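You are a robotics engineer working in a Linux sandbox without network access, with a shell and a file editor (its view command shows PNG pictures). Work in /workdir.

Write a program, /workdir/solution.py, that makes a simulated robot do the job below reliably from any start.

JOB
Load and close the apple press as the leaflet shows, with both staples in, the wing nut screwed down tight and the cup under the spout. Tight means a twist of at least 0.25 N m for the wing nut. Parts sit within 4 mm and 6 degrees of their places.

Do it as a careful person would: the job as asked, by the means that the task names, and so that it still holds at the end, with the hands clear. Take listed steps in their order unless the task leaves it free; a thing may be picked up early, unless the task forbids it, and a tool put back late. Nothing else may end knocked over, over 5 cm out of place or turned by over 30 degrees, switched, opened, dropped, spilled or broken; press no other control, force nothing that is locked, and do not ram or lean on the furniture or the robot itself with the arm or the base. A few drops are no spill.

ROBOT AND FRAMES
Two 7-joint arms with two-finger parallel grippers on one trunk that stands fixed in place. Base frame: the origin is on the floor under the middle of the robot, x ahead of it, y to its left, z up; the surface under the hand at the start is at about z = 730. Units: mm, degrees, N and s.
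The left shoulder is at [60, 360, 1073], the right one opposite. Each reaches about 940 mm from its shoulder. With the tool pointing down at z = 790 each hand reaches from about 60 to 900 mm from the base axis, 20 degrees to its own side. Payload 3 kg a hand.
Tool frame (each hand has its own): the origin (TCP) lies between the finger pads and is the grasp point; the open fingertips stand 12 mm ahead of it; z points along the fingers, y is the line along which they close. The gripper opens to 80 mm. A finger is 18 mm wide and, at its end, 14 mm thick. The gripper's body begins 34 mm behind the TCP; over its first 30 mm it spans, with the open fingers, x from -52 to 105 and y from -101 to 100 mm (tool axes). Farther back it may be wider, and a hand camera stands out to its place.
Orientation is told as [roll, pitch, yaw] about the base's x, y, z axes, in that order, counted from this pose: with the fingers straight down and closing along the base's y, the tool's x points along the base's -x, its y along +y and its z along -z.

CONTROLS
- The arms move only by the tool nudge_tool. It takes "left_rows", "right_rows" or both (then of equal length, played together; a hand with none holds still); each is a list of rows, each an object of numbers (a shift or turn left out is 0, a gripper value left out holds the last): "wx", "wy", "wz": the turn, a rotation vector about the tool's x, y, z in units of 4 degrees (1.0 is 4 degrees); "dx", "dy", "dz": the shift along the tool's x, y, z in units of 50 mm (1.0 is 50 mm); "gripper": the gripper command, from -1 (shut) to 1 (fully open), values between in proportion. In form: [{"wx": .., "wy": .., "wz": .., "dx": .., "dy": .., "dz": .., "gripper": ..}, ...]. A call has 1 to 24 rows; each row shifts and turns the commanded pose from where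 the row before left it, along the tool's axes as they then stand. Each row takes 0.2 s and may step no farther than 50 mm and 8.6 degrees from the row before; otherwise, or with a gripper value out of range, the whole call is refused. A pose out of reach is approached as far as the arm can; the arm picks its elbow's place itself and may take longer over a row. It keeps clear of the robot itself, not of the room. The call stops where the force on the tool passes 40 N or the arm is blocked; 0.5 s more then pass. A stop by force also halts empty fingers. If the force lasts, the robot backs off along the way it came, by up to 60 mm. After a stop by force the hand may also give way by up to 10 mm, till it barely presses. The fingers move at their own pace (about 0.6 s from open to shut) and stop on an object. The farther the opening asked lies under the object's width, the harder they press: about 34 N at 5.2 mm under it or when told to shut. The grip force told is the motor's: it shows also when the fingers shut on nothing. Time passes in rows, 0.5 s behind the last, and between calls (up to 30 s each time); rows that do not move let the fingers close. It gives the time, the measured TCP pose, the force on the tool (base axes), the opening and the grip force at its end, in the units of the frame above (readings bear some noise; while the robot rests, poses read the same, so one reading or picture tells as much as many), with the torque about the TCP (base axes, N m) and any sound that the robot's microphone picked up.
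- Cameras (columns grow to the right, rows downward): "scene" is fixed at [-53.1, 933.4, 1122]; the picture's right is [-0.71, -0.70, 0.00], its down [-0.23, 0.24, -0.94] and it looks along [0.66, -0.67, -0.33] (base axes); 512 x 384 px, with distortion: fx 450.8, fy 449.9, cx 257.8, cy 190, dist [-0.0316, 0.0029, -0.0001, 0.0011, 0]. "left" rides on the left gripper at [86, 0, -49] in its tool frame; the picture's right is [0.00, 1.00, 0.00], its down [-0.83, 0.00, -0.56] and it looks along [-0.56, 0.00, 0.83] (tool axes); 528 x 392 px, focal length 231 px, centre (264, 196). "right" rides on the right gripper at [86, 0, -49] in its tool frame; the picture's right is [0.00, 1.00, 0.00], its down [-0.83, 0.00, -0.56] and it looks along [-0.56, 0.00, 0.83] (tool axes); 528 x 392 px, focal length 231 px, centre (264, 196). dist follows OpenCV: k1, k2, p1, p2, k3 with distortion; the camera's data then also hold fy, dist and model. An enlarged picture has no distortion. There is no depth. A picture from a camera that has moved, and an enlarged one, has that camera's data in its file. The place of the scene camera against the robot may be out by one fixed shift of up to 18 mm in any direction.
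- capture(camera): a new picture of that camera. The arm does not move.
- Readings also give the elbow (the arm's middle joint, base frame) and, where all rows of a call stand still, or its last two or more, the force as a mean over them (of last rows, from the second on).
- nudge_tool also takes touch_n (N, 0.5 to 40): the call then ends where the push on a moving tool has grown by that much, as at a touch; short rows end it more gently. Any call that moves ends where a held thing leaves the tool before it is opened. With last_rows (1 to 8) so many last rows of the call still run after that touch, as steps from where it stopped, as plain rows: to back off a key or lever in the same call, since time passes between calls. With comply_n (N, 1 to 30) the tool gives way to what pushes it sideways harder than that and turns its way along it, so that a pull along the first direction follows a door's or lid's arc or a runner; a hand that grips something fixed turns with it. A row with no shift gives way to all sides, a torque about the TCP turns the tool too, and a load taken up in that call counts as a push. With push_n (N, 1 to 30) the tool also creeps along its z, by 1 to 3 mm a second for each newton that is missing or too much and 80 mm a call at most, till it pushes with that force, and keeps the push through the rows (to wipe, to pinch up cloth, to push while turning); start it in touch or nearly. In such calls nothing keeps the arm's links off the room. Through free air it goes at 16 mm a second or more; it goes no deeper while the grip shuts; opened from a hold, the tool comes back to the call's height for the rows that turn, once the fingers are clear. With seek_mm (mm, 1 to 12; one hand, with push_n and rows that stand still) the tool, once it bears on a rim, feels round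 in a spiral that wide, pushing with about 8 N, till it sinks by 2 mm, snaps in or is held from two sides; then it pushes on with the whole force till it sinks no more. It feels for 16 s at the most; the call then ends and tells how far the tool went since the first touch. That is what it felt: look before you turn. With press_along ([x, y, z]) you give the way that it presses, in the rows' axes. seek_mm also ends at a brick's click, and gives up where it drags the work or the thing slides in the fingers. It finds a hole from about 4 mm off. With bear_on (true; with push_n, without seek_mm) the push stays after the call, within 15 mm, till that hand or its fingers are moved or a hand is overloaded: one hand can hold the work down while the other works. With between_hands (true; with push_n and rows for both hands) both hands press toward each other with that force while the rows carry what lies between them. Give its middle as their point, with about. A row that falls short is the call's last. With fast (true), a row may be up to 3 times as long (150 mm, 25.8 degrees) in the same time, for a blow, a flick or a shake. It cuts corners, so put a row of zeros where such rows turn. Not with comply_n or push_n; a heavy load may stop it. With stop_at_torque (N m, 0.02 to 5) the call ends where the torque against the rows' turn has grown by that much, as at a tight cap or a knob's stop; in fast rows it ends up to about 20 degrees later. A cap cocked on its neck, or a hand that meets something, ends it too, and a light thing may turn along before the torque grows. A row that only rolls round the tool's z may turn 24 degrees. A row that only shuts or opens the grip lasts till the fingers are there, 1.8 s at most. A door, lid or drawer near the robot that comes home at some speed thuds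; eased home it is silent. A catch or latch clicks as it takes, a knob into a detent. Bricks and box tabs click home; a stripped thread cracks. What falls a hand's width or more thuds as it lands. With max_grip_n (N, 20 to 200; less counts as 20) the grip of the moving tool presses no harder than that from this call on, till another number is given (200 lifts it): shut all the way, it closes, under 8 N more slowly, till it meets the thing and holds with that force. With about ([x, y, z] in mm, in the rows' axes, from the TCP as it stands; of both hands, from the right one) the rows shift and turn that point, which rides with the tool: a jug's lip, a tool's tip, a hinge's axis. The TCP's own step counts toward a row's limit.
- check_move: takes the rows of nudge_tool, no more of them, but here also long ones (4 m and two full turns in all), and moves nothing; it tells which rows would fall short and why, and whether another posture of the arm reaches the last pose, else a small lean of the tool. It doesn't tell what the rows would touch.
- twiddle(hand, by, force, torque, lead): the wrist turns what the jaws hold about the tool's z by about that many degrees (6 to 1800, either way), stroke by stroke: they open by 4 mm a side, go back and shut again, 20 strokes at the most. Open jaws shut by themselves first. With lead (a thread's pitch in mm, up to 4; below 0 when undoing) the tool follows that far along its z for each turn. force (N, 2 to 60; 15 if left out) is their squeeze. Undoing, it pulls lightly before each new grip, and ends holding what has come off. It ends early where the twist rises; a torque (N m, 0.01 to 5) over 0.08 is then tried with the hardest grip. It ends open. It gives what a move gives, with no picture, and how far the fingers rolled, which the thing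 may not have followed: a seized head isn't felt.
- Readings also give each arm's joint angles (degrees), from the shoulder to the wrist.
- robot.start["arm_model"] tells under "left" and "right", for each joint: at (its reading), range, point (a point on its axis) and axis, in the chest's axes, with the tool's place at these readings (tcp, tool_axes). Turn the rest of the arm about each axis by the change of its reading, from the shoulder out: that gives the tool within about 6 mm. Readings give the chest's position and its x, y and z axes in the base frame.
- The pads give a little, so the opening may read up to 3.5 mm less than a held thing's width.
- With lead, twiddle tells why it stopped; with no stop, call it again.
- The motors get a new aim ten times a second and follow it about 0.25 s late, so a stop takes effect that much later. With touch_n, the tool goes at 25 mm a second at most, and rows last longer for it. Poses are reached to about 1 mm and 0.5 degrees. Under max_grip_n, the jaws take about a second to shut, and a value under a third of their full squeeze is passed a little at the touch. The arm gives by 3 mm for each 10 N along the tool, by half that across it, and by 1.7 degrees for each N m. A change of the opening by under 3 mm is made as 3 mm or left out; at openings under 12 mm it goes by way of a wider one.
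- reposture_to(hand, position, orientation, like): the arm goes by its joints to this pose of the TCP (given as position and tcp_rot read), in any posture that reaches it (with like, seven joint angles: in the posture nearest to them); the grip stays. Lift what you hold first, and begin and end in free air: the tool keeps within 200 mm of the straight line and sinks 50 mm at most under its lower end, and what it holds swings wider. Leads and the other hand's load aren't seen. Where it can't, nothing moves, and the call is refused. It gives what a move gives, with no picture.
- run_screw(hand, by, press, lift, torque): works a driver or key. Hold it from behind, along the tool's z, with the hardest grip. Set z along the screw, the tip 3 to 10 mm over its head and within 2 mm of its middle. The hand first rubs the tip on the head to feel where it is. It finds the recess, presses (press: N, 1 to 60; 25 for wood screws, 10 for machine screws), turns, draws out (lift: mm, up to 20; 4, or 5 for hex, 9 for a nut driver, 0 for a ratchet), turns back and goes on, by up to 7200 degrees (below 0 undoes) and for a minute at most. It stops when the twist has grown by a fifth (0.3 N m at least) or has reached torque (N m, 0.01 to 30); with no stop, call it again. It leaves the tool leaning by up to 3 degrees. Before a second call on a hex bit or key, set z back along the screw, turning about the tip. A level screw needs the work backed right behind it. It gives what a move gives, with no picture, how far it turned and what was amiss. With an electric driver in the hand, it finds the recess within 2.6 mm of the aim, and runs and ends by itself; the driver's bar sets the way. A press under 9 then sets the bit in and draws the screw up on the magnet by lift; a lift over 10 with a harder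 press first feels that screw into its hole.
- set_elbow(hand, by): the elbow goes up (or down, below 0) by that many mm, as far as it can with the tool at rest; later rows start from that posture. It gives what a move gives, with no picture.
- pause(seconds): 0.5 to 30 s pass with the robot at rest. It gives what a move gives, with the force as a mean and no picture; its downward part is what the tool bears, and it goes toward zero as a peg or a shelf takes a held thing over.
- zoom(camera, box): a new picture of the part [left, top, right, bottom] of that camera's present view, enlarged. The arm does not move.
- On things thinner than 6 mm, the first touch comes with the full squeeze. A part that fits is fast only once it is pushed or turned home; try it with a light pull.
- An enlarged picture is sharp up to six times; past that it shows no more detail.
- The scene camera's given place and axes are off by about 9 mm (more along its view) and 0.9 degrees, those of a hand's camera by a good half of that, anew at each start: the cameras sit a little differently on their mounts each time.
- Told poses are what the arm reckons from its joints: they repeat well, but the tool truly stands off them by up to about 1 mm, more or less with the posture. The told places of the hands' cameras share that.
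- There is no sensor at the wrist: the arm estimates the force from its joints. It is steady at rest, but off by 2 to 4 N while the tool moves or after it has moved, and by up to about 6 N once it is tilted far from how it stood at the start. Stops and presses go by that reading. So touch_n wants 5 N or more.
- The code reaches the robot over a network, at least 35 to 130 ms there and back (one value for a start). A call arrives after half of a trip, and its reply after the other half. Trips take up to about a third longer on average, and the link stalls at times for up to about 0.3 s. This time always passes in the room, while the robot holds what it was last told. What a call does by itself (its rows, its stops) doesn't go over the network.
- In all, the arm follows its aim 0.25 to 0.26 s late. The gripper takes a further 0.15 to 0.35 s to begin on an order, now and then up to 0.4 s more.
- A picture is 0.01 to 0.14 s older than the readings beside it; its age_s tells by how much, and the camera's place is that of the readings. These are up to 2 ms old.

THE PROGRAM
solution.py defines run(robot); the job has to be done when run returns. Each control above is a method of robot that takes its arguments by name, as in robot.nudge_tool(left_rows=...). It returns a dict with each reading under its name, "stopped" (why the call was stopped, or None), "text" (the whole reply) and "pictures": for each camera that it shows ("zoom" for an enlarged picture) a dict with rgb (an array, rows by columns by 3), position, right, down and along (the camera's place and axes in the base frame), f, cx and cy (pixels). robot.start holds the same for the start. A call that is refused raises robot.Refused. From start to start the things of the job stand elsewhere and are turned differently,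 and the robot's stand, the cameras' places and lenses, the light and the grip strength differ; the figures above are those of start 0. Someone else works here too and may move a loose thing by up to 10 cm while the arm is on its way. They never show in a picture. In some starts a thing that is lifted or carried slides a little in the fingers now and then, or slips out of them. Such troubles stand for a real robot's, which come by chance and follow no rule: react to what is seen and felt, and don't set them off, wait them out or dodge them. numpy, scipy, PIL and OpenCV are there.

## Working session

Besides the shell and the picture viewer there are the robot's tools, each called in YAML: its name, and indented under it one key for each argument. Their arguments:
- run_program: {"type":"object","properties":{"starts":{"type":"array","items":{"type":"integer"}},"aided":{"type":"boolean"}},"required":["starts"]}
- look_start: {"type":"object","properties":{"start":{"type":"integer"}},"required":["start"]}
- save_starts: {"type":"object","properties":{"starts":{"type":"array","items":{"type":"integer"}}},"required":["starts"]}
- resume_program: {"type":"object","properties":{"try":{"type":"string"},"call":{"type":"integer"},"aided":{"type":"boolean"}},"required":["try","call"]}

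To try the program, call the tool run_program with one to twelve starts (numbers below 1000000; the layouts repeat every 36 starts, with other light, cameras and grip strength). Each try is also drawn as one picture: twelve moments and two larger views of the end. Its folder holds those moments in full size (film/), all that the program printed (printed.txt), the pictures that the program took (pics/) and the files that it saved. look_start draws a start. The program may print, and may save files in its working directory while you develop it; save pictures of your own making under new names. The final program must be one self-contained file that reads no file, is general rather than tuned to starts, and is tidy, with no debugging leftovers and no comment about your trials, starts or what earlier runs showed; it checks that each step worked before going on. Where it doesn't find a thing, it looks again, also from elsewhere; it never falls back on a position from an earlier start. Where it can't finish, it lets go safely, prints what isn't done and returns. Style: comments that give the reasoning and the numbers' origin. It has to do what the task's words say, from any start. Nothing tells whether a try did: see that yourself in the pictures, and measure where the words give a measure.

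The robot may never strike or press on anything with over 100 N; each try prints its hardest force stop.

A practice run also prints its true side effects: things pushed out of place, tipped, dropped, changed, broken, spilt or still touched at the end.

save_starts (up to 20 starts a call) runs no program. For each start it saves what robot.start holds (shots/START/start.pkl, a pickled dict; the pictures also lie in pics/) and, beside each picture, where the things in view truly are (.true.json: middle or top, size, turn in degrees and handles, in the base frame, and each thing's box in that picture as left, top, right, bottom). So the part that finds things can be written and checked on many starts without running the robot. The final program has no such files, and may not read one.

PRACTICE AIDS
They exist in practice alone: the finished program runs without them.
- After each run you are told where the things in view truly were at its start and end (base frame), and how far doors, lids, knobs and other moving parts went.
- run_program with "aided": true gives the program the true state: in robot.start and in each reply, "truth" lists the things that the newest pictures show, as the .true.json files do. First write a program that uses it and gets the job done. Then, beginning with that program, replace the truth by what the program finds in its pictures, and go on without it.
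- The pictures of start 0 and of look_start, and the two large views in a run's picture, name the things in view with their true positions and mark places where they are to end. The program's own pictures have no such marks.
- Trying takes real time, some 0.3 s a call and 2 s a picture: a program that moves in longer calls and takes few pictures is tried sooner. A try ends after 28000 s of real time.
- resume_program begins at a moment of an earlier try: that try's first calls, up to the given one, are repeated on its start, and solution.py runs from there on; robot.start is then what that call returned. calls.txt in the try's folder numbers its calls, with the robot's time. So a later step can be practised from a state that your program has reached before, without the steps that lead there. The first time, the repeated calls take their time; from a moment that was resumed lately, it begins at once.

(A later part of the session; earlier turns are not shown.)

```bash
cd /workdir && cat dev/src/30_planning.py
```

```text
# ---------------------------------------------------------------- reach and room

WRIST = 207.0  # behind the TCP, from the arm's model
# Balls of 62 mm radius fill wrist and forearm: so far towards the elbow, and so far to the side of its shell.
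BULK, BALLS = 62.0, np.array([(0, 0), (0, 70), (75, 70), (150, 40), (220, 0), (300, 0)])
IMPOSSIBLE = 50.0  # the cost of a frame that the arm cannot reach


class Arm:
    """The arm's kinematics from robot.start["arm_model"], for many postures at a time."""

    def __init__(self, start, hand):
        model = start["arm_model"][hand]
        chest = frame(start["chest position"], np.array(start["chest axes"]).T)
        self.at = np.array(model["at"], float)
        self.low, self.high = np.array(model["range"], float).T
        self.low[3] = 36  # the elbow's bend at which the arm is fully stretched
        self.points = apply(chest, model["point"])
        self.axes = np.array(model["axis"]) @ chest[:3, :3].T
        self.axes /= norm(self.axes, axis=1)[:, None]
        self.tool = chest @ frame(model["tcp"], Rotation.from_matrix(np.array(model["tool_axes"]).T).as_matrix())
        self.shoulder = self.points[0]
        self.balls = BALLS * [-1, 1] * np.sign(self.axes[4] @ (self.points[5] - self.points[3]))  # the arms are mirrored
        self.columns = np.array([apply(chest, start["arm_model"][side]["point"][0])[:2] for side in HANDS])
        self.easy = np.array([0, 10, 0, 110, 0, 70, (self.low[6] + self.high[6]) / 2])

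    def forward(self, joints):
        """The tool's frame, and a point and the direction of each joint's axis."""
        turn, shift = np.tile(np.eye(3), (len(joints), 1, 1)), np.zeros((len(joints), 3))
        points, axes = [], []
        for point, axis, angle in zip(self.points, self.axes, np.radians(joints - self.at).T):
            points.append(turn @ point + shift)
            axes.append(turn @ axis)
            cross = np.cross(np.eye(3), axis)
            turn = turn @ (np.eye(3) + np.sin(angle)[:, None, None] * cross
                           + (1 - np.cos(angle))[:, None, None] * (cross @ cross))
            shift = points[-1] - turn @ point
        tool = np.tile(np.eye(4), (len(joints), 1, 1))
        tool[:, :3, :3], tool[:, :3, 3] = turn @ self.tool[:3, :3], turn @ self.tool[:3, 3] + shift
        return tool, np.stack(points, 1), np.stack(axes, 1)

    def clear(self, tools):
        """Whether hand and wrist keep off the columns, 180 mm thick, that the two arms stand on."""
        probes = np.array([[0, 100, -70], [0, -100, -70], [110, 0, -50], [0, 0, -WRIST], [0, 0, -WRIST - 70]])
        points = np.einsum("nij,kj->nki", tools[:, :2, :3], probes) + tools[:, None, :2, 3]
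        return (norm(points[:, :, None] - self.columns, axis=3).min(2) > [135, 135, 135, 195, 185]).all(1)

    def approach(self, joints, goals, rounds, relax=0.0):
        """Damped least squares towards the goals; relax eases the posture meanwhile.

        Gives the joints and what is left of the way in mm (a degree counts as 5 mm).
        """
        for left in range(rounds, -1, -1):
            tool, points, axes = self.forward(joints)
            turn = Rotation.from_matrix(goals[:, :3, :3] @ tool[:, :3, :3].transpose(0, 2, 1)).as_rotvec()
            error = np.hstack([(goals[:, :3, 3] - tool[:, :3, 3]) / 300, turn])
            if left == 0:
                return joints, np.where(self.clear(goals), 300 * norm(error, axis=1), np.inf)
            jacobian = np.concatenate([np.cross(axes, tool[:, None, :3, 3] - points) / 300, axes], 2)
            stuck = np.minimum(joints - self.low, self.high - joints) < 0.5
            pull = np.zeros_like(joints)
            if left > 3:
                near = np.clip(25 - (joints - self.low), 0, 25) - np.clip(25 - (self.high - joints), 0, 25)
                pull = relax * np.radians((self.easy - joints) * [0.1, 0.3, 1, 0, 0.15, 0.1, 0] + near)
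            weighted = jacobian * np.where(stuck, 0.1, 1)[..., None]
            wanted = error - np.einsum("nji,nj->ni", jacobian, pull)
            gram = jacobian.transpose(0, 2, 1) @ weighted + 3e-4 * np.eye(6)
            step = np.degrees(pull + (weighted @ np.linalg.solve(gram, wanted[..., None]))[..., 0])
            step *= np.minimum(1, 20 / (np.abs(step).max(1, keepdims=True) + 1e-9))
            joints = np.clip(joints + step, self.low, self.high)

    def strain(self, joints, miss, relief):
        """0 for an easy posture, more near the joints' ends or with the forearm near a thing, else infinite."""
        room = np.minimum(joints - self.low, self.high - joints)
        tight = (np.clip(1 - room / [25, 25, 25, 22, 25, 25, 25], 0, 1) ** 2).max(1)
        elbow_out = np.abs(np.sin(np.radians(joints[:, 1])) * np.sin(np.radians(joints[:, 2])))
        _, points, axes = self.forward(joints)
        gap = relief.distance(points[:, 5, None] + self.balls @ axes[:, 4:6]).min(1) - BULK
        cost = 3 * tight + 1.5 * elbow_out + (joints[:, 4] / 120) ** 2 + 3 * np.clip(1 - gap / 45, 0, 1) ** 2
        return np.where((miss < 1.5) & (room.min(1) > 1.5) & (gap > 10), cost, np.inf)

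    def solve(self, goals, relief):
        """An elbow-up posture for each goal, and its strain."""
        goals = np.asarray(goals)
        wrist = goals[:, :3, 3] - WRIST * goals[:, :3, 2] - self.shoulder
        bearing = np.degrees(np.arctan2(wrist[:, 1], wrist[:, 0]))
        heading = np.degrees(np.arctan2(-goals[:, 0, 1], goals[:, 1, 1]))
        seed = np.tile(self.easy, (len(goals), 1))
        seed[:, 0] = bearing * np.sign(self.axes[0, 2])
        seed[:, 6] += wrap((heading - bearing) * np.sign(self.axes[6, 2]) - self.easy[6])
        joints, miss = self.approach(np.clip(seed, self.low + 5, self.high - 5), goals, 30, relax=0.3)
        return joints, self.strain(joints, miss, relief)

    def follow(self, joints, paths, relief):
        """The last postures and all strains along paths of frames, moving as little as the robot's control does."""
        joints, strains = np.broadcast_to(joints, (len(paths), 7)), []
        for goals in np.asarray(paths).transpose(1, 0, 2, 3):
            joints, miss = self.approach(joints, goals, 3)
            strains.append(self.strain(joints, miss, relief))
        return joints, np.stack(strains, 1)

    def best_way(self, joints, start, path, relief, load):
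        """The easiest way from start to a path that the arm then follows: its cost, its frames, the last posture."""
        ways, costs = zip(*ways_over(relief, start, path[0], load))
        postures, strains = self.follow(joints, [way + path for way in ways], relief)
        beyond = np.isinf(strains)
        strains[beyond] = 0
        costs = costs + IMPOSSIBLE * beyond.sum(1) + strains[:, -len(path):].max(1) + 0.3 * strains.max(1)
        best = costs.argmin()
        return costs[best], ways[best], postures[best]

    def roll_room(self, joints):
        """How far the tool can still roll forwards about its z, till the last joint is 30 degrees from its end."""
        forwards = self.axes[6] @ self.tool[:3, 2] > 0
        return (self.high[6] - joints[6] if forwards else joints[6] - self.low[6]) - 30

    def gate(self, pose):
        """A frame turned like this one, within easy reach and 110 mm above the screw."""
        wrist = (pose[:3, 3] - WRIST * pose[:3, 2] - self.shoulder)[:2]
        pull = wrist * (np.clip(norm(wrist), 330, 520) / norm(wrist) - 1)
        return shifted(at_height(pose, TABLE + SCREW_TOP + 110), *pull)


class Relief:
    """The heights of all things over a grid. Grips come and go vertically, so this is all they need."""

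    CELL = 2.0
    CORNER = np.array([-200.0, -1100.0])
    SHAPE = (750, 1250)

    def __init__(self, things):
        self.heights = np.full(self.SHAPE, TABLE, np.float32)
        self.grown = {}
        for thing in things:
            for solid in thing.kind.shape.solids:
                self.add(solid, thing.pose)
        self.tree = cKDTree(np.vstack([np.zeros((0, 3))] + [apply(thing.pose, thing.kind.points) for thing in things]))

    def add(self, solid, pose):
        cells = (apply(pose, solid.corners)[:, :2] - self.CORNER) / self.CELL
        low = np.clip(np.floor(cells.min(0)).astype(int), 0, self.SHAPE)
        high = np.clip(np.ceil(cells.max(0)).astype(int) + 1, 0, self.SHAPE)
        grid = np.mgrid[low[0]:high[0], low[1]:high[1]].transpose(1, 2, 0) * self.CELL + self.CORNER
        planes = solid.planes @ inv(pose)
        level = -(grid @ planes[:, :2].T + planes[:, 3]) / (planes[:, 2] + 1e-9)
        top, bottom = level[..., planes[:, 2] >= -1e-9].min(-1), level[..., planes[:, 2] < -1e-9].max(-1)
        patch = self.heights[low[0]:high[0], low[1]:high[1]]
        np.maximum(patch, np.where(top >= bottom, top, 0), out=patch, casting="unsafe")

    def distance(self, points):
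        """How far the points are from the table or the nearest thing."""
        return np.minimum(self.tree.query(points, distance_upper_bound=2 * BULK)[0], points[..., 2] - TABLE)

    def clearance(self, poses, points, margin):
        """For each pose, how high its points stay above all that is within margin of them sideways."""
        if margin not in self.grown:
            size = 2 * int(round(margin / self.CELL)) + 1
            self.grown[margin] = cv2.dilate(self.heights, cv2.getStructuringElement(cv2.MORPH_ELLIPSE, (size, size)))
        gaps = []
        for pose in poses:
            moved = apply(pose, points)
            i, j = np.clip(np.rint((moved[:, :2] - self.CORNER) / self.CELL), 0, np.subtract(self.SHAPE, 1)).T
            gaps.append((moved[:, 2] - self.grown[margin][i.astype(int), j.astype(int)]).min())
        return np.array(gaps)

    def crowding(self, tool, opening):
        """0 where the hand has ample room, more where it has little, infinite where it does not fit."""
        if (self.clearance([tool], finger_points(opening), 0)[0] < 0.5
                or self.clearance([tool], HOUSING_POINTS, 2)[0] < 2):
            return np.inf
        tight = [self.clearance([tool], finger_points(opening), 2)[0] < 0.5,
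                 self.clearance([tool], HOUSING_POINTS, 6)[0] < 4,
                 self.clearance([tool], HOUSING_POINTS, 12)[0] < 4]
        return float(np.dot(tight, [1.0, 1.0, 0.4]))


# ---------------------------------------------------------------- planning a transfer

HOVER = 60.0  # the look before a grip is taken from this far above it
LIFT = 40.0  # a part is lifted straight by this much; that draws a staple out of its holder
RELEASE = 8.0  # the jaws open by this much to let go
OPENINGS = (26.0, 12.0)  # and by this much more than the part's width to take it
DETOUR = 2.5  # the cost of putting a part down on the way, on the scale of strain and crowding
AWKWARD = 6.5  # a detour is weighed once the straight transfer costs more than this
# A way at best stays above the tallest loose part wherever that may stand. For more cost it
# goes as high as the screw, for the forearm's sake, or hugs the table, for the reach's.
FLOORS = ((TABLE + BASKET_HEIGHT, 0.0), (TABLE + SCREW_TOP, 0.3), (TABLE, 0.8))


class Goal:
    """A pose for a part and the way in to it: on the table, or at a place, riding with the stand."""

    def __init__(self, pose, place=None, stand=None):
        self.own, self.place, self.stand = pose, place, stand
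        self.entry, self.rise, self.fall = (place.entry, place.rise, place.fall) if place else ((0, 0), LIFT, 0.0)

    def at(self, x=0.0, y=0.0, z=0.0):
        return (self.stand.pose if self.place else np.eye(4)) @ shifted(self.own, x, y, z)

    def above(self):
        return self.at(z=self.rise)

    def outside(self):
        return self.at(*self.entry, self.rise)


@dataclass
class Plan:
    """One transfer: a hand takes a thing with a grip and carries it to a goal."""

    hand: str
    thing: Thing
    grip: Grip
    opening: float
    goal: Goal
    cost: float
    strain: float = 0.0
    joints: np.ndarray = None  # at the start of the path
    path: list = None  # of the tool, from above the grip to the release


def ways_over(relief, start, end, load):
    """Ways up, across and down again, with their costs.

    They turn either way round and keep the hand and the points of its load 16 mm clear of all things.
    """
    points = np.vstack([HOUSING_POINTS, load])
    short = yaw_of(frame(axes=end[:3, :3] @ start[:3, :3].T))
    for turn in [short] + [short - np.sign(short) * 360] * int(abs(short) > 25):
        rest = frame(end[:3, 3], rot([0, 0, -turn]) @ end[:3, :3])
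        line = [between(start, rest, share) for share in np.linspace(0, 1, 49)]
        line = [frame(pose[:3, 3], rot([0, 0, k / 48 * turn]) @ pose[:3, :3]) for k, pose in enumerate(line)]
        gaps = relief.clearance(line, points, 16)
        lowest = np.array([(points @ pose[2, :3]).min() + pose[2, 3] for pose in line])
        for floor, cost in FLOORS:
            heights = np.array(line)[:, 2, 3] + np.maximum(16 - np.minimum(gaps, lowest - floor), 0)
            # Every fourth frame is kept, as high as its neighbours need; the way does not dip in between.
            knots = np.maximum(np.array(line)[::4, 2, 3],
                               maximum_filter1d(np.where(heights > np.array(line)[:, 2, 3], heights, 0), 9)[::4])
            hump = np.minimum(np.maximum.accumulate(knots), np.maximum.accumulate(knots[::-1])[::-1])
            way = [at_height(pose, z) for pose, z in zip(line[::4], hump)]
            yield [between(start, way[0], 0.5), *way, between(way[-1], end, 0.5), end], cost + abs(turn) / 360


def load_of(kind, held, width):
    """The points of the fingers and of what they hold, in the tool's frame."""
    return np.vstack([apply(held, kind.points), finger_points(width)])


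class Planner:
    """Picks hand, grip and way. A choice is a pair of a hand and a grip."""

    def __init__(self, arms):
        self.arms = arms

    def choose(self, things, parts, goals, table):
        """Plans that bring one of the parts to one of the goals, or to the table on the way; the best first."""
        kind = parts[0].kind
        gives = self.gives(goals, kind.choices, Relief([thing for thing in things if thing not in parts]))
        takes = dict(zip(parts, self.takes([part.pose for part in parts], kind.choices, Relief(things))))
        others = {part: Relief([thing for thing in things if thing is not part]) for part in parts}
        for part in parts:
            takes[part] = {(hand, grip): take for (hand, grip), take in takes[part].items() if not grip.skew
                           or others[part].clearance([part.pose @ grip.swing], kind.points, 4)[0] > -1}
        plans = [plan for part in parts for plan in self.route(self.pair(part, takes[part], gives), others[part])]
        if min((plan.cost for plan in plans), default=np.inf) > AWKWARD:
            for part in parts:
                spots = free_spots(others[part], table, kind.shape.radius)
                plans += self.via_table(part, takes[part], gives, spots, others[part])
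        return sorted(plans, key=lambda plan: plan.cost)

    def strains(self, choices, tools, relief):
        """For each choice, the worst strain among its tool frames."""
        strains = np.full(len(choices), np.inf)
        for hand, arm in self.arms.items():
            own = [i for i, choice in enumerate(choices) if choice[0] == hand]
            if own:
                _, each = arm.solve(np.concatenate([tools[i] for i in own]), relief)
                strains[own] = each.reshape(len(own), -1).max(1)
        return strains

    def takes(self, poses, choices, relief):
        """For a part at each of the poses, {choice: (opening, cost)} of the choices that fit."""
        options, tools = [], []
        for index, pose in enumerate(poses):
            fits = {grip: self.opening(pose, grip, relief) for grip in {grip: None for _, grip in choices}}
            for choice in choices:
                if fits[choice[1]]:
                    options.append((index, choice, *fits[choice[1]]))
                    tools.append([shifted(pose @ choice[1].tool, z=z) for z in (0, HOVER)])
        found = [{} for _ in poses]
        for (index, choice, opening, cost), strain in zip(options, self.strains([o[1] for o in options], tools, relief)):
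            if np.isfinite(strain):
                found[index][choice] = opening, cost + strain
        return found

    @staticmethod
    def opening(pose, grip, relief):
        """The widest opening with which the grip fits, and its cost; None if it does not fit."""
        for extra in OPENINGS:
            opening = min(80.0, grip.span + extra)
            cost = relief.crowding(pose @ grip.tool, opening)
            if np.isfinite(cost):
                return opening, grip.cost + cost + (OPENINGS[0] - extra) / 20
        return None

    def gives(self, goals, choices, relief):
        """{choice: [(goal, cost)]} of the choices that can put a part down at one of the goals."""
        options, tools = [], []
        for goal in goals:
            fits = {grip: relief.crowding(goal.at(z=goal.fall) @ grip.seated, grip.width + RELEASE)
                    for grip in {grip: None for _, grip in choices} if grip.exact or not goal.place}
            for choice in choices:
                if np.isfinite(fits.get(choice[1], np.inf)):
                    options.append((choice, goal, fits[choice[1]]))
                    tools.append([goal.at() @ choice[1].seated, shifted(goal.outside() @ choice[1].seated, z=20)])
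        found = {}
        for (choice, goal, cost), strain in zip(options, self.strains([o[0] for o in options], tools, relief)):
            if np.isfinite(strain):
                found.setdefault(choice, []).append((goal, cost + strain))
        return found

    @staticmethod
    def pair(thing, takes, gives):
        return [Plan(choice[0], thing, choice[1], opening, goal, cost + more)
                for choice, (opening, cost) in takes.items() for goal, more in gives.get(choice, [])]

    def route(self, plans, relief, tries=20):
        """Those of the cheapest plans for one thing whose whole path the arm can follow."""
        routed = []
        for hand, arm in self.arms.items():
            tried = []
            for plan in sorted((plan for plan in plans if plan.hand == hand), key=lambda plan: plan.cost)[:tries]:
                seated, goal = plan.grip.seated, plan.goal
                take = plan.thing.pose @ plan.grip.tool
                load = load_of(plan.thing.kind, inv(seated), plan.grip.width)
                for way, cost in ways_over(relief, shifted(take, z=LIFT), goal.outside() @ seated, load):
                    path = [shifted(take, z=HOVER), take, *way, goal.above() @ seated, goal.at() @ seated]
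                    tried.append(replace(plan, cost=plan.cost + cost, path=path))
            if tried:
                starts, _ = arm.solve([plan.path[0] for plan in tried], relief)
                strains = arm.follow(starts, [plan.path for plan in tried], relief)[1].max(1)
                routed += [replace(plan, joints=start, strain=strain, cost=plan.cost + strain)
                           for plan, start, strain in zip(tried, starts, strains) if np.isfinite(strain)]
        return routed

    def via_table(self, thing, takes, gives, spots, relief):
        """The first legs of transfers in which the thing is put down on one of the spots and taken anew."""
        kind = thing.kind
        onward = {choice: min(cost for _, cost in found) for choice, found in gives.items()}
        first = best_choices({choice: cost for choice, (_, cost) in takes.items()})
        second = best_choices(onward)
        goals = [Goal(upright(*spot, TABLE, yaw) @ frame(-kind.shape.middle * [1, 1, 0]))
                 for spot in spots for yaw in range(0, kind.period or 30, 30)]
        rest = {}
        for goal, retakes in zip(goals, self.takes([goal.at() for goal in goals], second, relief)):
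            if retakes:
                rest[goal] = min(cost + onward[choice] for choice, (_, cost) in retakes.items())
        plans = self.pair(thing, takes, self.gives(list(rest), first, relief))
        return self.route([replace(plan, cost=plan.cost + rest[plan.goal] + DETOUR * (1 + thing.detours)) for plan in plans], relief)


def best_choices(costs, count=6):
    """The cheapest few choices of each hand."""
    ranked = sorted(costs, key=costs.get)
    return [choice for hand in HANDS for choice in [choice for choice in ranked if choice[0] == hand][:count]]


def free_spots(relief, table, radius, count=20):
    """Spots within the table's outline, spread out and with the most room first."""
    free = np.zeros(Relief.SHAPE, np.uint8)
    cv2.fillConvexPoly(free, np.int32((table - Relief.CORNER) / Relief.CELL)[:, ::-1].copy(), 1)
    room = np.minimum(cv2.distanceTransform(free * (relief.heights <= TABLE), cv2.DIST_L2, 5) * Relief.CELL, radius + 90)
    spots = []
    while len(spots) < count and room.max() > radius + 12:
        i, j = np.unravel_index(room.argmax(), room.shape)
        spots.append(np.array([i, j]) * Relief.CELL + Relief.CORNER)
        cv2.circle(room, (int(j), int(i)), int(110 / Relief.CELL), 0, -1)
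    return spots
```

```bash
cd /workdir && cat dev/src/40_hands.py dev/src/50_vision.py
```

```text
# ---------------------------------------------------------------- moving the hands

class Link:
    """The robot, with the latest of each reading."""

    def __init__(self, robot):
        self.robot, self.readings = robot, dict(robot.start)

    def call(self, tool, **arguments):
        try:
            reply = getattr(self.robot, tool)(**arguments)
        except self.robot.Refused as refusal:
            raise Trouble(f"{tool} was refused: {refusal}") from None
        self.readings.update(reply)
        return reply


def rows_along(start, way, step, turn):
    """Rows from start through the frames of the way, at most step mm and turn degrees each."""
    rows = []
    for goal in way:
        distance, angle = apart(start, goal)
        count = int(np.ceil(max(distance / step, angle / turn, 1e-6)))
        poses = [between(start, goal, k / count) for k in range(count + 1)]
        for before, after in zip(poses, poses[1:]):
            change = inv(before) @ after
            values = map(float, [*change[:3, 3] / 50, *rotvec(change[:3, :3]) / 4])
            rows.append(dict(zip(("dx", "dy", "dz", "wx", "wy", "wz"), values)))
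        start = goal
    return rows


class Hand:
    TOUCH = 7.0  # clear of the 2 to 4 N by which the force of a moving arm is off

    def __init__(self, link, name):
        self.link, self.name = link, name
        self.arm, self.camera = Arm(link.readings, name), Camera()
        self.thing, self.held = None, None  # what it holds, and that thing's frame in the tool's

    def reading(self, key):
        return np.array(self.link.readings[f"{self.name}_{key}"], float)

    @property
    def pose(self):
        axes = Rotation.from_euler("xyz", self.reading("tcp_rot"), degrees=True).as_matrix() @ DOWN
        return frame(self.reading("position"), axes)

    @property
    def joints(self):
        return self.reading("joint angles")

    @property
    def width(self):
        return float(self.reading("grip_width"))

    def load(self):
        return load_of(self.thing.kind, self.held, self.width) if self.thing else finger_points(80)

    def tool_for(self, pose):
        """The tool's frame that puts the held thing at this pose."""
        return pose @ inv(self.held)

    def look(self):
        picture = self.link.call("capture", camera=self.name)["pictures"][self.name]
        if self.thing:
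            self.thing.pose = self.pose @ self.held
        return View(picture, self.camera, self.pose, self.width)

    def play(self, rows, **options):
        """Plays any number of rows and tells why they stopped, if they did."""
        for first in range(0, len(rows), 24):
            stopped = self.link.call("nudge_tool", **{f"{self.name}_rows": rows[first:first + 24]}, **options)["stopped"]
            if self.thing and ("left the tool" in (stopped or "") or self.width < 2):
                thing, self.thing = self.thing, None
                thing.pose = self.pose @ self.held
                raise Lost(thing, "slipped out of the fingers")
            if stopped:
                return stopped
        return None

    def move(self, *way, step=40.0, turn=8.0):
        stopped = self.play(rows_along(self.pose, way, step, turn))
        distance, angle = apart(self.pose, way[-1])
        if stopped or distance > 8 or angle > 3:
            raise Trouble(f"the {self.name} hand ended {distance:.0f} mm short ({stopped or 'out of reach'})")

    def feel(self, goal, step=5.0, touch=TOUCH):
        """Moves gently towards the goal and tells whether something was touched on the way."""
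        return bool(self.play(rows_along(self.pose, [goal], step, 2.0), touch_n=touch))

    def settle(self, goal):
        """The joints stick by up to 1 mm; a few more steps take that out."""
        for _ in range(3):
            distance, angle = apart(self.pose, goal)
            if distance < 0.45 and angle < 0.35:
                return
            self.move(goal, step=10.0, turn=3.0)

    def reaches(self, way):
        reply = self.link.call("check_move", **{f"{self.name}_rows": rows_along(self.pose, way, 1000.0, 90.0)})
        return "every row is in reach" in reply["text"]

    def reposture(self, goal, joints):
        angles = Rotation.from_matrix(goal[:3, :3] @ DOWN).as_euler("xyz", degrees=True)
        self.link.call("reposture_to", hand=self.name, position=goal[:3, 3].tolist(),
                       orientation=angles.tolist(), like=joints.tolist())

    def jaws(self, opening):
        self.play([{"gripper": float(np.clip(opening / 40 - 1, -1, 1))}])

    def roll(self, angle, step, **options):
        count = int(np.ceil(abs(angle) / step))
        return self.play([{"wz": float(angle / count / 4)}] * count, **options)


# ---------------------------------------------------------------- measuring in pictures

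DRAWS = np.vstack([np.zeros(6), np.random.default_rng(0).normal(size=(799, 6))])  # trial steps of a search


def sample(image, pixels):
    """The image's values at an array of pixels; 0 outside it."""
    shape = pixels.shape[:-1] + image.shape[2:]
    if not pixels.size:
        return np.zeros(shape)
    return cv2.remap(image, np.float32(pixels).reshape(len(pixels), -1, 2), None, cv2.INTER_LINEAR).reshape(shape)


def doubled(normals):
    """Directions with their angle doubled, so that both signs of a contrast count alike."""
    x, y = normals[..., 0], normals[..., 1]
    return np.stack([x * x - y * y, 2 * x * y], -1)


def edges_of(colours):
    """Two fields of doubled directions: the edges' energy, and thin edges of strength 0 to 1."""
    dx, dy = (cv2.Sobel(colours, cv2.CV_32F, *order) / 8 for order in ((1, 0), (0, 1)))
    energy = np.dstack([(dx * dx - dy * dy).sum(2), (2 * dx * dy).sum(2)])
    size = norm(energy, axis=2) + 1e-6
    slope, angle = np.sqrt(size), np.arctan2(energy[..., 1], energy[..., 0]) / 2
    crest = cv2.Canny(np.int16(100 * slope * np.cos(angle)), np.int16(100 * slope * np.sin(angle)), 1, 1, L2gradient=True)
    return energy, energy * ((crest > 0) * strength(slope, cv2.GaussianBlur(colours[..., 0], (0, 0), 2)) / size)[..., None]


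def strength(slope, brightness):
    """0 for the grain and the table's mottling (under 1.5 % a pixel), 1 for a plain edge (5 %)."""
    return np.clip((slope / (brightness + 30) - 0.015) / 0.035, 0, 1)


def spread_out(thin, blur):
    """Thin edges blurred so that they keep their strength in their middle."""
    return cv2.GaussianBlur(thin, (0, 0), blur) * np.float32(blur * np.sqrt(2 * np.pi))


def tints_of(rgb):
    """Red against green and green against blue, as logarithms: shade hardly changes them."""
    logs = np.log(rgb + 6)
    return logs[..., :2] - logs[..., 1:]


class Camera:
    """How a hand camera truly sits against its told place, and the tint of the table in it."""

    def __init__(self):
        self.pose = np.eye(4)
        self.tint = None


class View:
    """A hand camera's picture, with the fingers that stand in it."""

    def __init__(self, picture, camera, tool, opening):
        self.camera, self.tool = camera, tool
        self.fingers = [Thing(FINGERTIP, tool @ upright(0, 0, 0, yaw) @ frame((0, opening / 2, 0))) for yaw in (0, 180)]
        axes = np.array([picture["right"], picture["down"], picture["along"]]).T
        self.told = frame(picture["position"], Rotation.from_matrix(axes).as_matrix())
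        self.focal, self.centre = picture["f"], np.array([picture["cx"], picture["cy"]]) - 0.5
        rgb = cv2.GaussianBlur(np.float32(picture["rgb"]), (0, 0), 0.8)
        self.tints = cv2.GaussianBlur(tints_of(rgb), (0, 0), 1.0)
        self.colours = rgb @ np.float32([[0.33, 1.2, 0], [0.34, -1.35, 1.2], [0.33, 0, -1.45]])
        self.energy, self.thin = edges_of(self.colours)
        self.blurred = {}
        # inside leaves out the border and the gripper's body, which reaches in from below.
        self.inside = np.pad(np.ones(np.subtract(rgb.shape[:2], 6), np.float32), 3)
        cv2.fillConvexPoly(self.inside, self.hull(apply(tool, box(-20, 20, -100, 100, -60, -34))), 0)

    @cached_property
    def free(self):
        return self.without(self.inside, self.fingers, 1.2)

    @property
    def pose(self):
        return self.told @ self.camera.pose

    def hull(self, points):
        return cv2.convexHull(np.int32(np.rint(self.project(points))))

    def without(self, mask, things, rim):
        """The mask, cleared where the things are and rim mm around them."""
        mask = mask.copy()
        for thing in things:
            for solid in thing.kind.shape.solids:
                corners = apply(thing.pose, solid.corners[:, None] + rim * box(-1, 1, -1, 1, -1, 1)).reshape(-1, 3)
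                if apply(inv(self.pose), corners)[:, 2].max() > 0:
                    cv2.fillConvexPoly(mask, self.hull(corners), 0)
        return mask

    def project(self, points):
        local = apply(inv(self.pose), points)
        return local[..., :2] / np.maximum(local[..., 2:], 1.0) * self.focal + self.centre

    def rates(self, points, pivot):
        """How the points' pixels move with three shifts (per mm) and three turns (per degree) of the pivot."""
        axes = self.pose[:3, :3].T @ pivot[:3, :3]
        local = apply(inv(self.pose), points)
        turns = np.cross(axes.T, (local - apply(inv(self.pose), pivot[:3, 3]))[:, None]) * np.radians(1)
        moves = np.concatenate([np.broadcast_to(axes.T, turns.shape), turns], 1) / local[:, None, 2:]
        return self.focal * (moves[..., :2] - moves[..., 2:] * (local[:, :2] / local[:, 2:])[:, None])

    def trace(self, thing, scene):
        """What is in sight of a thing's outline: points some 3 pixels apart, their pixels and normals."""
        eye = self.pose[:3, 3]
        points, directions = thing.kind.shape.outline(apply(inv(thing.pose), eye), 3 / self.focal)
        points, directions = apply(thing.pose, points), directions @ thing.pose[:3, :3].T
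        seen = sample(self.inside if thing.kind is FINGERTIP else self.free, self.project(points)) > 0.99
        for other in scene:
            if other is not thing and seen.any():
                seen[seen] = ~other.hides(eye, points[seen])
        points, pixels = points[seen], self.project(points[seen])
        normals = (self.project(points + 0.1 * directions[seen]) - pixels)[:, ::-1] * [1, -1]
        return points, pixels, normals / (norm(normals, axis=1)[:, None] + 1e-9)

    def agreement(self, pixels, normals, blur):
        """How well edges within about blur pixels run across the normals, summed over the last axis."""
        if blur not in self.blurred:
            self.blurred[blur] = spread_out(self.thin, blur)
        return np.clip((sample(self.blurred[blur], pixels) * doubled(normals)).sum(-1), 0, 1).sum(-1)

    def edges(self, pixels, normals, reach):
        """How far along each normal the likeliest edge within reach lies, and its strength."""
        steps = np.arange(-int(reach) - 2.0, int(reach) + 3)
        across = pixels[:, None] + steps[:, None] * normals[:, None]
        along = np.array([-1.5, 0, 1.5])[:, None] * (normals[:, ::-1] * [1, -1])[:, None, None]
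        energy = sample(self.energy, across[:, :, None] + along).mean(2)
        slope = np.sqrt(np.maximum((energy * doubled(normals)[:, None]).sum(2), 0))
        before, peak, after = slope[:, :-2], slope[:, 1:-1], slope[:, 2:]
        places = steps[1:-1] + np.clip(0.5 * (after - before) / np.maximum(2 * peak - before - after, 1e-6), -0.5, 0.5)
        strong = strength(peak, sample(self.colours, across[:, 1:-1])[..., 0]) * ((peak >= before) & (peak > after))
        best = np.arange(len(pixels)), (strong * peak ** 0.3 * np.exp(-(places / reach) ** 2)).argmax(1)
        return places[best], strong[best]

    def likeness(self, kind):
        """0 to 1: the kind's hue within some 20 degrees, at half its saturation or more; for print, many edges."""
        if kind.tint is None:
            return np.minimum(cv2.GaussianBlur(norm(self.thin, axis=2), (0, 0), 7) * 12, 1)
        tint = (self.tints - self.camera.tint) @ np.complex64([1, 1j]) / complex(*kind.tint)
        return np.float32(np.exp(-(np.angle(tint, deg=True) / 22) ** 2) * np.clip((np.abs(tint) - 0.25) / 0.35, 0, 1))


class Body:
    """Things, or a camera, that may be off as one: by about spread, three shifts and three turns of the pivot."""

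    def __init__(self, members, spread, pivot=None):
        self.members, self.spread = members, np.array(spread, float)
        self.pivot = frame(members[0].middle()) if pivot is None else pivot
        self.moved = np.zeros(6)  # in units of the spread

    def move(self, step):
        change = self.pivot @ twist(step * self.spread) @ inv(self.pivot)
        for member in self.members:
            member.pose = change @ member.pose
        self.pivot = change @ self.pivot
        self.moved += step


def level(shift, turn):
    """The spread of a thing that stands on something level."""
    return shift, shift, 0, 0, 0, turn


def mount(camera):
    """The task gives a hand camera's place and axes as off by about 5 mm and 0.5 degrees."""
    return Body([camera], (3, 3, 3, 0.35, 0.35, 0.35), camera.pose)


def sightings(views, bodies, scene):
    """For each outline that the bodies move: its view, pixels and normals, and the pixels' rates."""
    slots = {member: k for k, body in enumerate(bodies) for member in body.members}
    spreads = np.array([body.spread for body in bodies])[..., None]
    for view in views:
        for thing in [member for member in slots if isinstance(member, Thing)] + view.fingers * (view.camera in slots):
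            points, pixels, normals = view.trace(thing, scene)
            if len(points):
                rates = np.zeros((len(points), len(bodies), 6, 2))
                if thing in slots:
                    rates[:, slots[thing]] = view.rates(points, bodies[slots[thing]].pivot)
                if view.camera in slots:
                    rates[:, slots[view.camera]] = -view.rates(points, view.pose)
                yield view, pixels, normals, (rates * spreads).reshape(len(points), -1, 2)


def search(views, body, scene):
    """Moves the body, coarse to fine, to where its outline meets the most edges."""
    for share in (1.0, 0.4, 0.15):
        steps, score, count = share * DRAWS * (body.spread > 0), 0.0, 1e-6
        for view, pixels, normals, rates in sightings(views, [body], scene):
            blur = 1.5 * 2 ** np.clip(np.rint(np.log2(share * np.median(norm(rates, axis=(1, 2))) / 5)), 0, 3)
            score += view.agreement(pixels[::3] + np.tensordot(steps, rates[::3], (1, 1)), normals[::3], blur)
            count += len(pixels[::3])
        body.move(steps[np.argmax(score / count - 0.004 * ((body.moved + steps) ** 2).sum(1))])


def refine(views, bodies, scene, reaches=(3.0, 2.0, 1.5)):
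    """Least squares of the outlines against the nearest edges, for all bodies together."""
    for reach in reaches:
        rows = np.vstack([np.zeros((0, 6 * len(bodies) + 2))] + [
            np.column_stack([np.einsum("nki,ni->nk", rates, normals), *view.edges(pixels, normals, reach)])
            for view, pixels, normals, rates in sightings(views, bodies, scene)])
        rates, offsets, weights = rows[:, :-2], rows[:, -2], rows[:, -1]
        moved = np.concatenate([body.moved for body in bodies])
        step = np.zeros_like(moved)
        for _ in range(5):
            # Neighbouring points share the model's errors, so each counts as 2 pixels unsure.
            weighted = rates.T * weights / (1 + (2 * (offsets - rates @ step) / reach) ** 2) ** 2 / 2.0 ** 2
            step = np.linalg.solve(weighted @ rates + np.eye(len(step)), weighted @ offsets - moved)
        for body, part in zip(bodies, step.reshape(-1, 6)):
            body.move(part)


def fit(views, body, scene):
    search(views, body, scene)
    refine(views, [body], scene)


def support(views, thing, scene):
    """The share of the thing's outline in sight that lies on edges, and the number of its points."""
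    found, count = 0.0, 0
    for view in views:
        _, pixels, normals = view.trace(thing, scene)
        if len(pixels):
            offsets, weights = view.edges(pixels, normals, 2.0)
            found += weights @ np.exp(-(offsets / 1.5) ** 2)
            count += len(pixels)
    return found / max(count, 1), count


def locate(views, thing, scene, spreads, pivot=None, starts=None):
    """Fits a thing with each of the spreads, from each start, and tells the support of the fit that it keeps.

    A later fit has to be clearly better than an earlier one. With too little in sight, the support is None.
    """
    best, kept = None, thing.pose
    for spread, start in itertools.product(spreads, starts or [thing.pose]):
        thing.pose = start
        fit(views, Body([thing], spread, pivot), scene)
        share, count = support(views, thing, scene)
        if count > 25 and (best is None or share > best + 0.06):
            best, kept = share, thing.pose
    thing.pose = kept
    return best


# ---------------------------------------------------------------- finding things

CELL = 3.0  # of the maps from above: about two pixels in the survey
WORKSPACE = np.array([[150.0, -660.0], [1050.0, 1020.0]])  # the corners of what the hands reach over the table


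def grid_over(window, z):
    x, y = np.meshgrid(*(np.arange(low, high, CELL) for low, high in window.T))
    return np.dstack([x, y, np.full_like(x, z)])


def overhead(views, masks, layers, grid):
    """The mean of the views' layers over a level grid. What lies at that height lines up, all else blurs."""
    total, weights = 0.0, 0.1
    for view, mask in zip(views, masks):
        pixels, rays = view.project(grid), grid - view.pose[:3, 3]
        weight = (sample(mask, pixels) * (rays[..., 2] / norm(rays, axis=2)) ** 2)[..., None]
        total, weights = total + weight * layers(view, pixels), weights + weight
    return np.float32(total / weights)


def table_tint(views):
    """Most of what the survey sees in the middle of the workspace is bare table."""
    grid = grid_over(WORKSPACE + [[150, 310], [-150, -420]], TABLE)
    return np.median(np.vstack([sample(view.tints, view.project(grid))[sample(view.free, view.project(grid)) > 0]
                                for view in views]), 0)


def table_outline(views):
    """The hull of the largest patch that has the table's tint."""
    grid = grid_over(WORKSPACE, TABLE)
    bare = overhead(views, [view.free for view in views], lambda view, pixels: norm(
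        sample(view.tints, pixels) - view.camera.tint, axis=2, keepdims=True) < 0.06, grid)[..., 0] > 0.6
    bare = cv2.morphologyEx(np.uint8(bare), cv2.MORPH_OPEN, np.ones((7, 7)))
    patches = cv2.findContours(bare, cv2.RETR_EXTERNAL, cv2.CHAIN_APPROX_SIMPLE)[0]
    return cv2.convexHull(max(patches, key=cv2.contourArea))[:, 0] * CELL + WORKSPACE[0]


def stencil(kind, pose, z):
    """A section of the part to match against maps of its colour and of edges; a perfect match gives 2."""
    size = CELL * int(kind.shape.radius / CELL + 5)
    grid = grid_over(np.array([[-size, -size], [size + 1, size + 1]]), z)
    inside = np.float32(kind.shape.holds(apply(inv(pose), grid), 1.2))
    around = cv2.dilate(inside, np.ones((7, 7))) - cv2.dilate(inside, np.ones((3, 3)))
    rim = edges_of(cv2.GaussianBlur(inside, (0, 0), 0.8)[..., None].repeat(3, 2))[0]
    return np.dstack([inside / inside.sum() - 0.6 * around / around.sum(), rim / norm(rim, axis=2).sum()])


def guesses(views, kind, known, table):
    """The likeliest frames of a part of this kind within the table's outline, with their scores."""
    poses = [upright(0, 0, 0, yaw) @ frame(-kind.shape.middle * [1, 1, 0]) for yaw in kind.yaws]
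    masks = [view.without(view.free, known, 2.0) for view in views]
    likeness = {view: view.likeness(kind) for view in views}

    def layers(view, pixels):
        return np.dstack([sample(likeness[view], pixels), spread_out(edges_of(sample(view.colours, pixels))[1], 1.2)])

    scores = 0.0
    for z in kind.levels:
        maps = overhead(views, masks, layers, grid_over(WORKSPACE, TABLE + z))
        inside = cv2.fillConvexPoly(np.zeros(maps.shape[:2], np.uint8), np.int32((table - WORKSPACE[0]) / CELL), 1)
        stencils = [stencil(kind, pose, z) for pose in poses]
        maps = cv2.copyMakeBorder(maps * cv2.erode(inside, np.ones((7, 7)))[..., None],
                                  *[len(stencils[0]) // 2] * 4, cv2.BORDER_CONSTANT)
        scores += np.array([cv2.matchTemplate(maps, one, cv2.TM_CCORR) for one in stencils]) / len(kind.levels)
    for _ in range(2 * kind.count + 4):
        turn, row, column = np.unravel_index(scores.argmax(), scores.shape)
        yield scores.max(), shifted(poses[turn], *(WORKSPACE[0] + CELL * np.array([column, row])), TABLE)
        scores[np.arange(turn - 4, turn + 5) % len(poses), max(row - 6, 0):row + 7, max(column - 6, 0):column + 7] = 0


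def overlap(first, second):
    """Whether two things would reach into each other."""
    return second.kind.shape.holds(apply(inv(second.pose) @ first.pose, first.kind.points), 0.5).mean() > 0.06


def find(views, kind, known, table):
    """The things of this kind that the views show besides the known ones, the surest first."""
    ranked = []
    for score, pose in guesses(views, kind, known, table):
        guess = Thing(kind, pose)
        search(views, Body([guess], level(5 + kind.shape.radius / 15, 6 if kind.period else 0)), known)
        # A basket half also matches well when it is turned by one stave.
        for turn in (0, STAVE_PITCH, -STAVE_PITCH) if kind is BASKET else (0,):
            thing = Thing(kind, guess.pose @ upright(0, 0, 0, turn))
            refine(views, [Body([thing], level(4, 4 if kind.period else 0))], known)
            share, count = support(views, thing, known)
            ranked.append((share * count / (count + 15) + 0.4 * score, thing))
    found = []
    for score, thing in sorted(ranked, key=lambda pair: -pair[0]):
        if score > 0.87 and not any(overlap(thing, other) for other in known + found):
            found.append(thing)
    return found
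```

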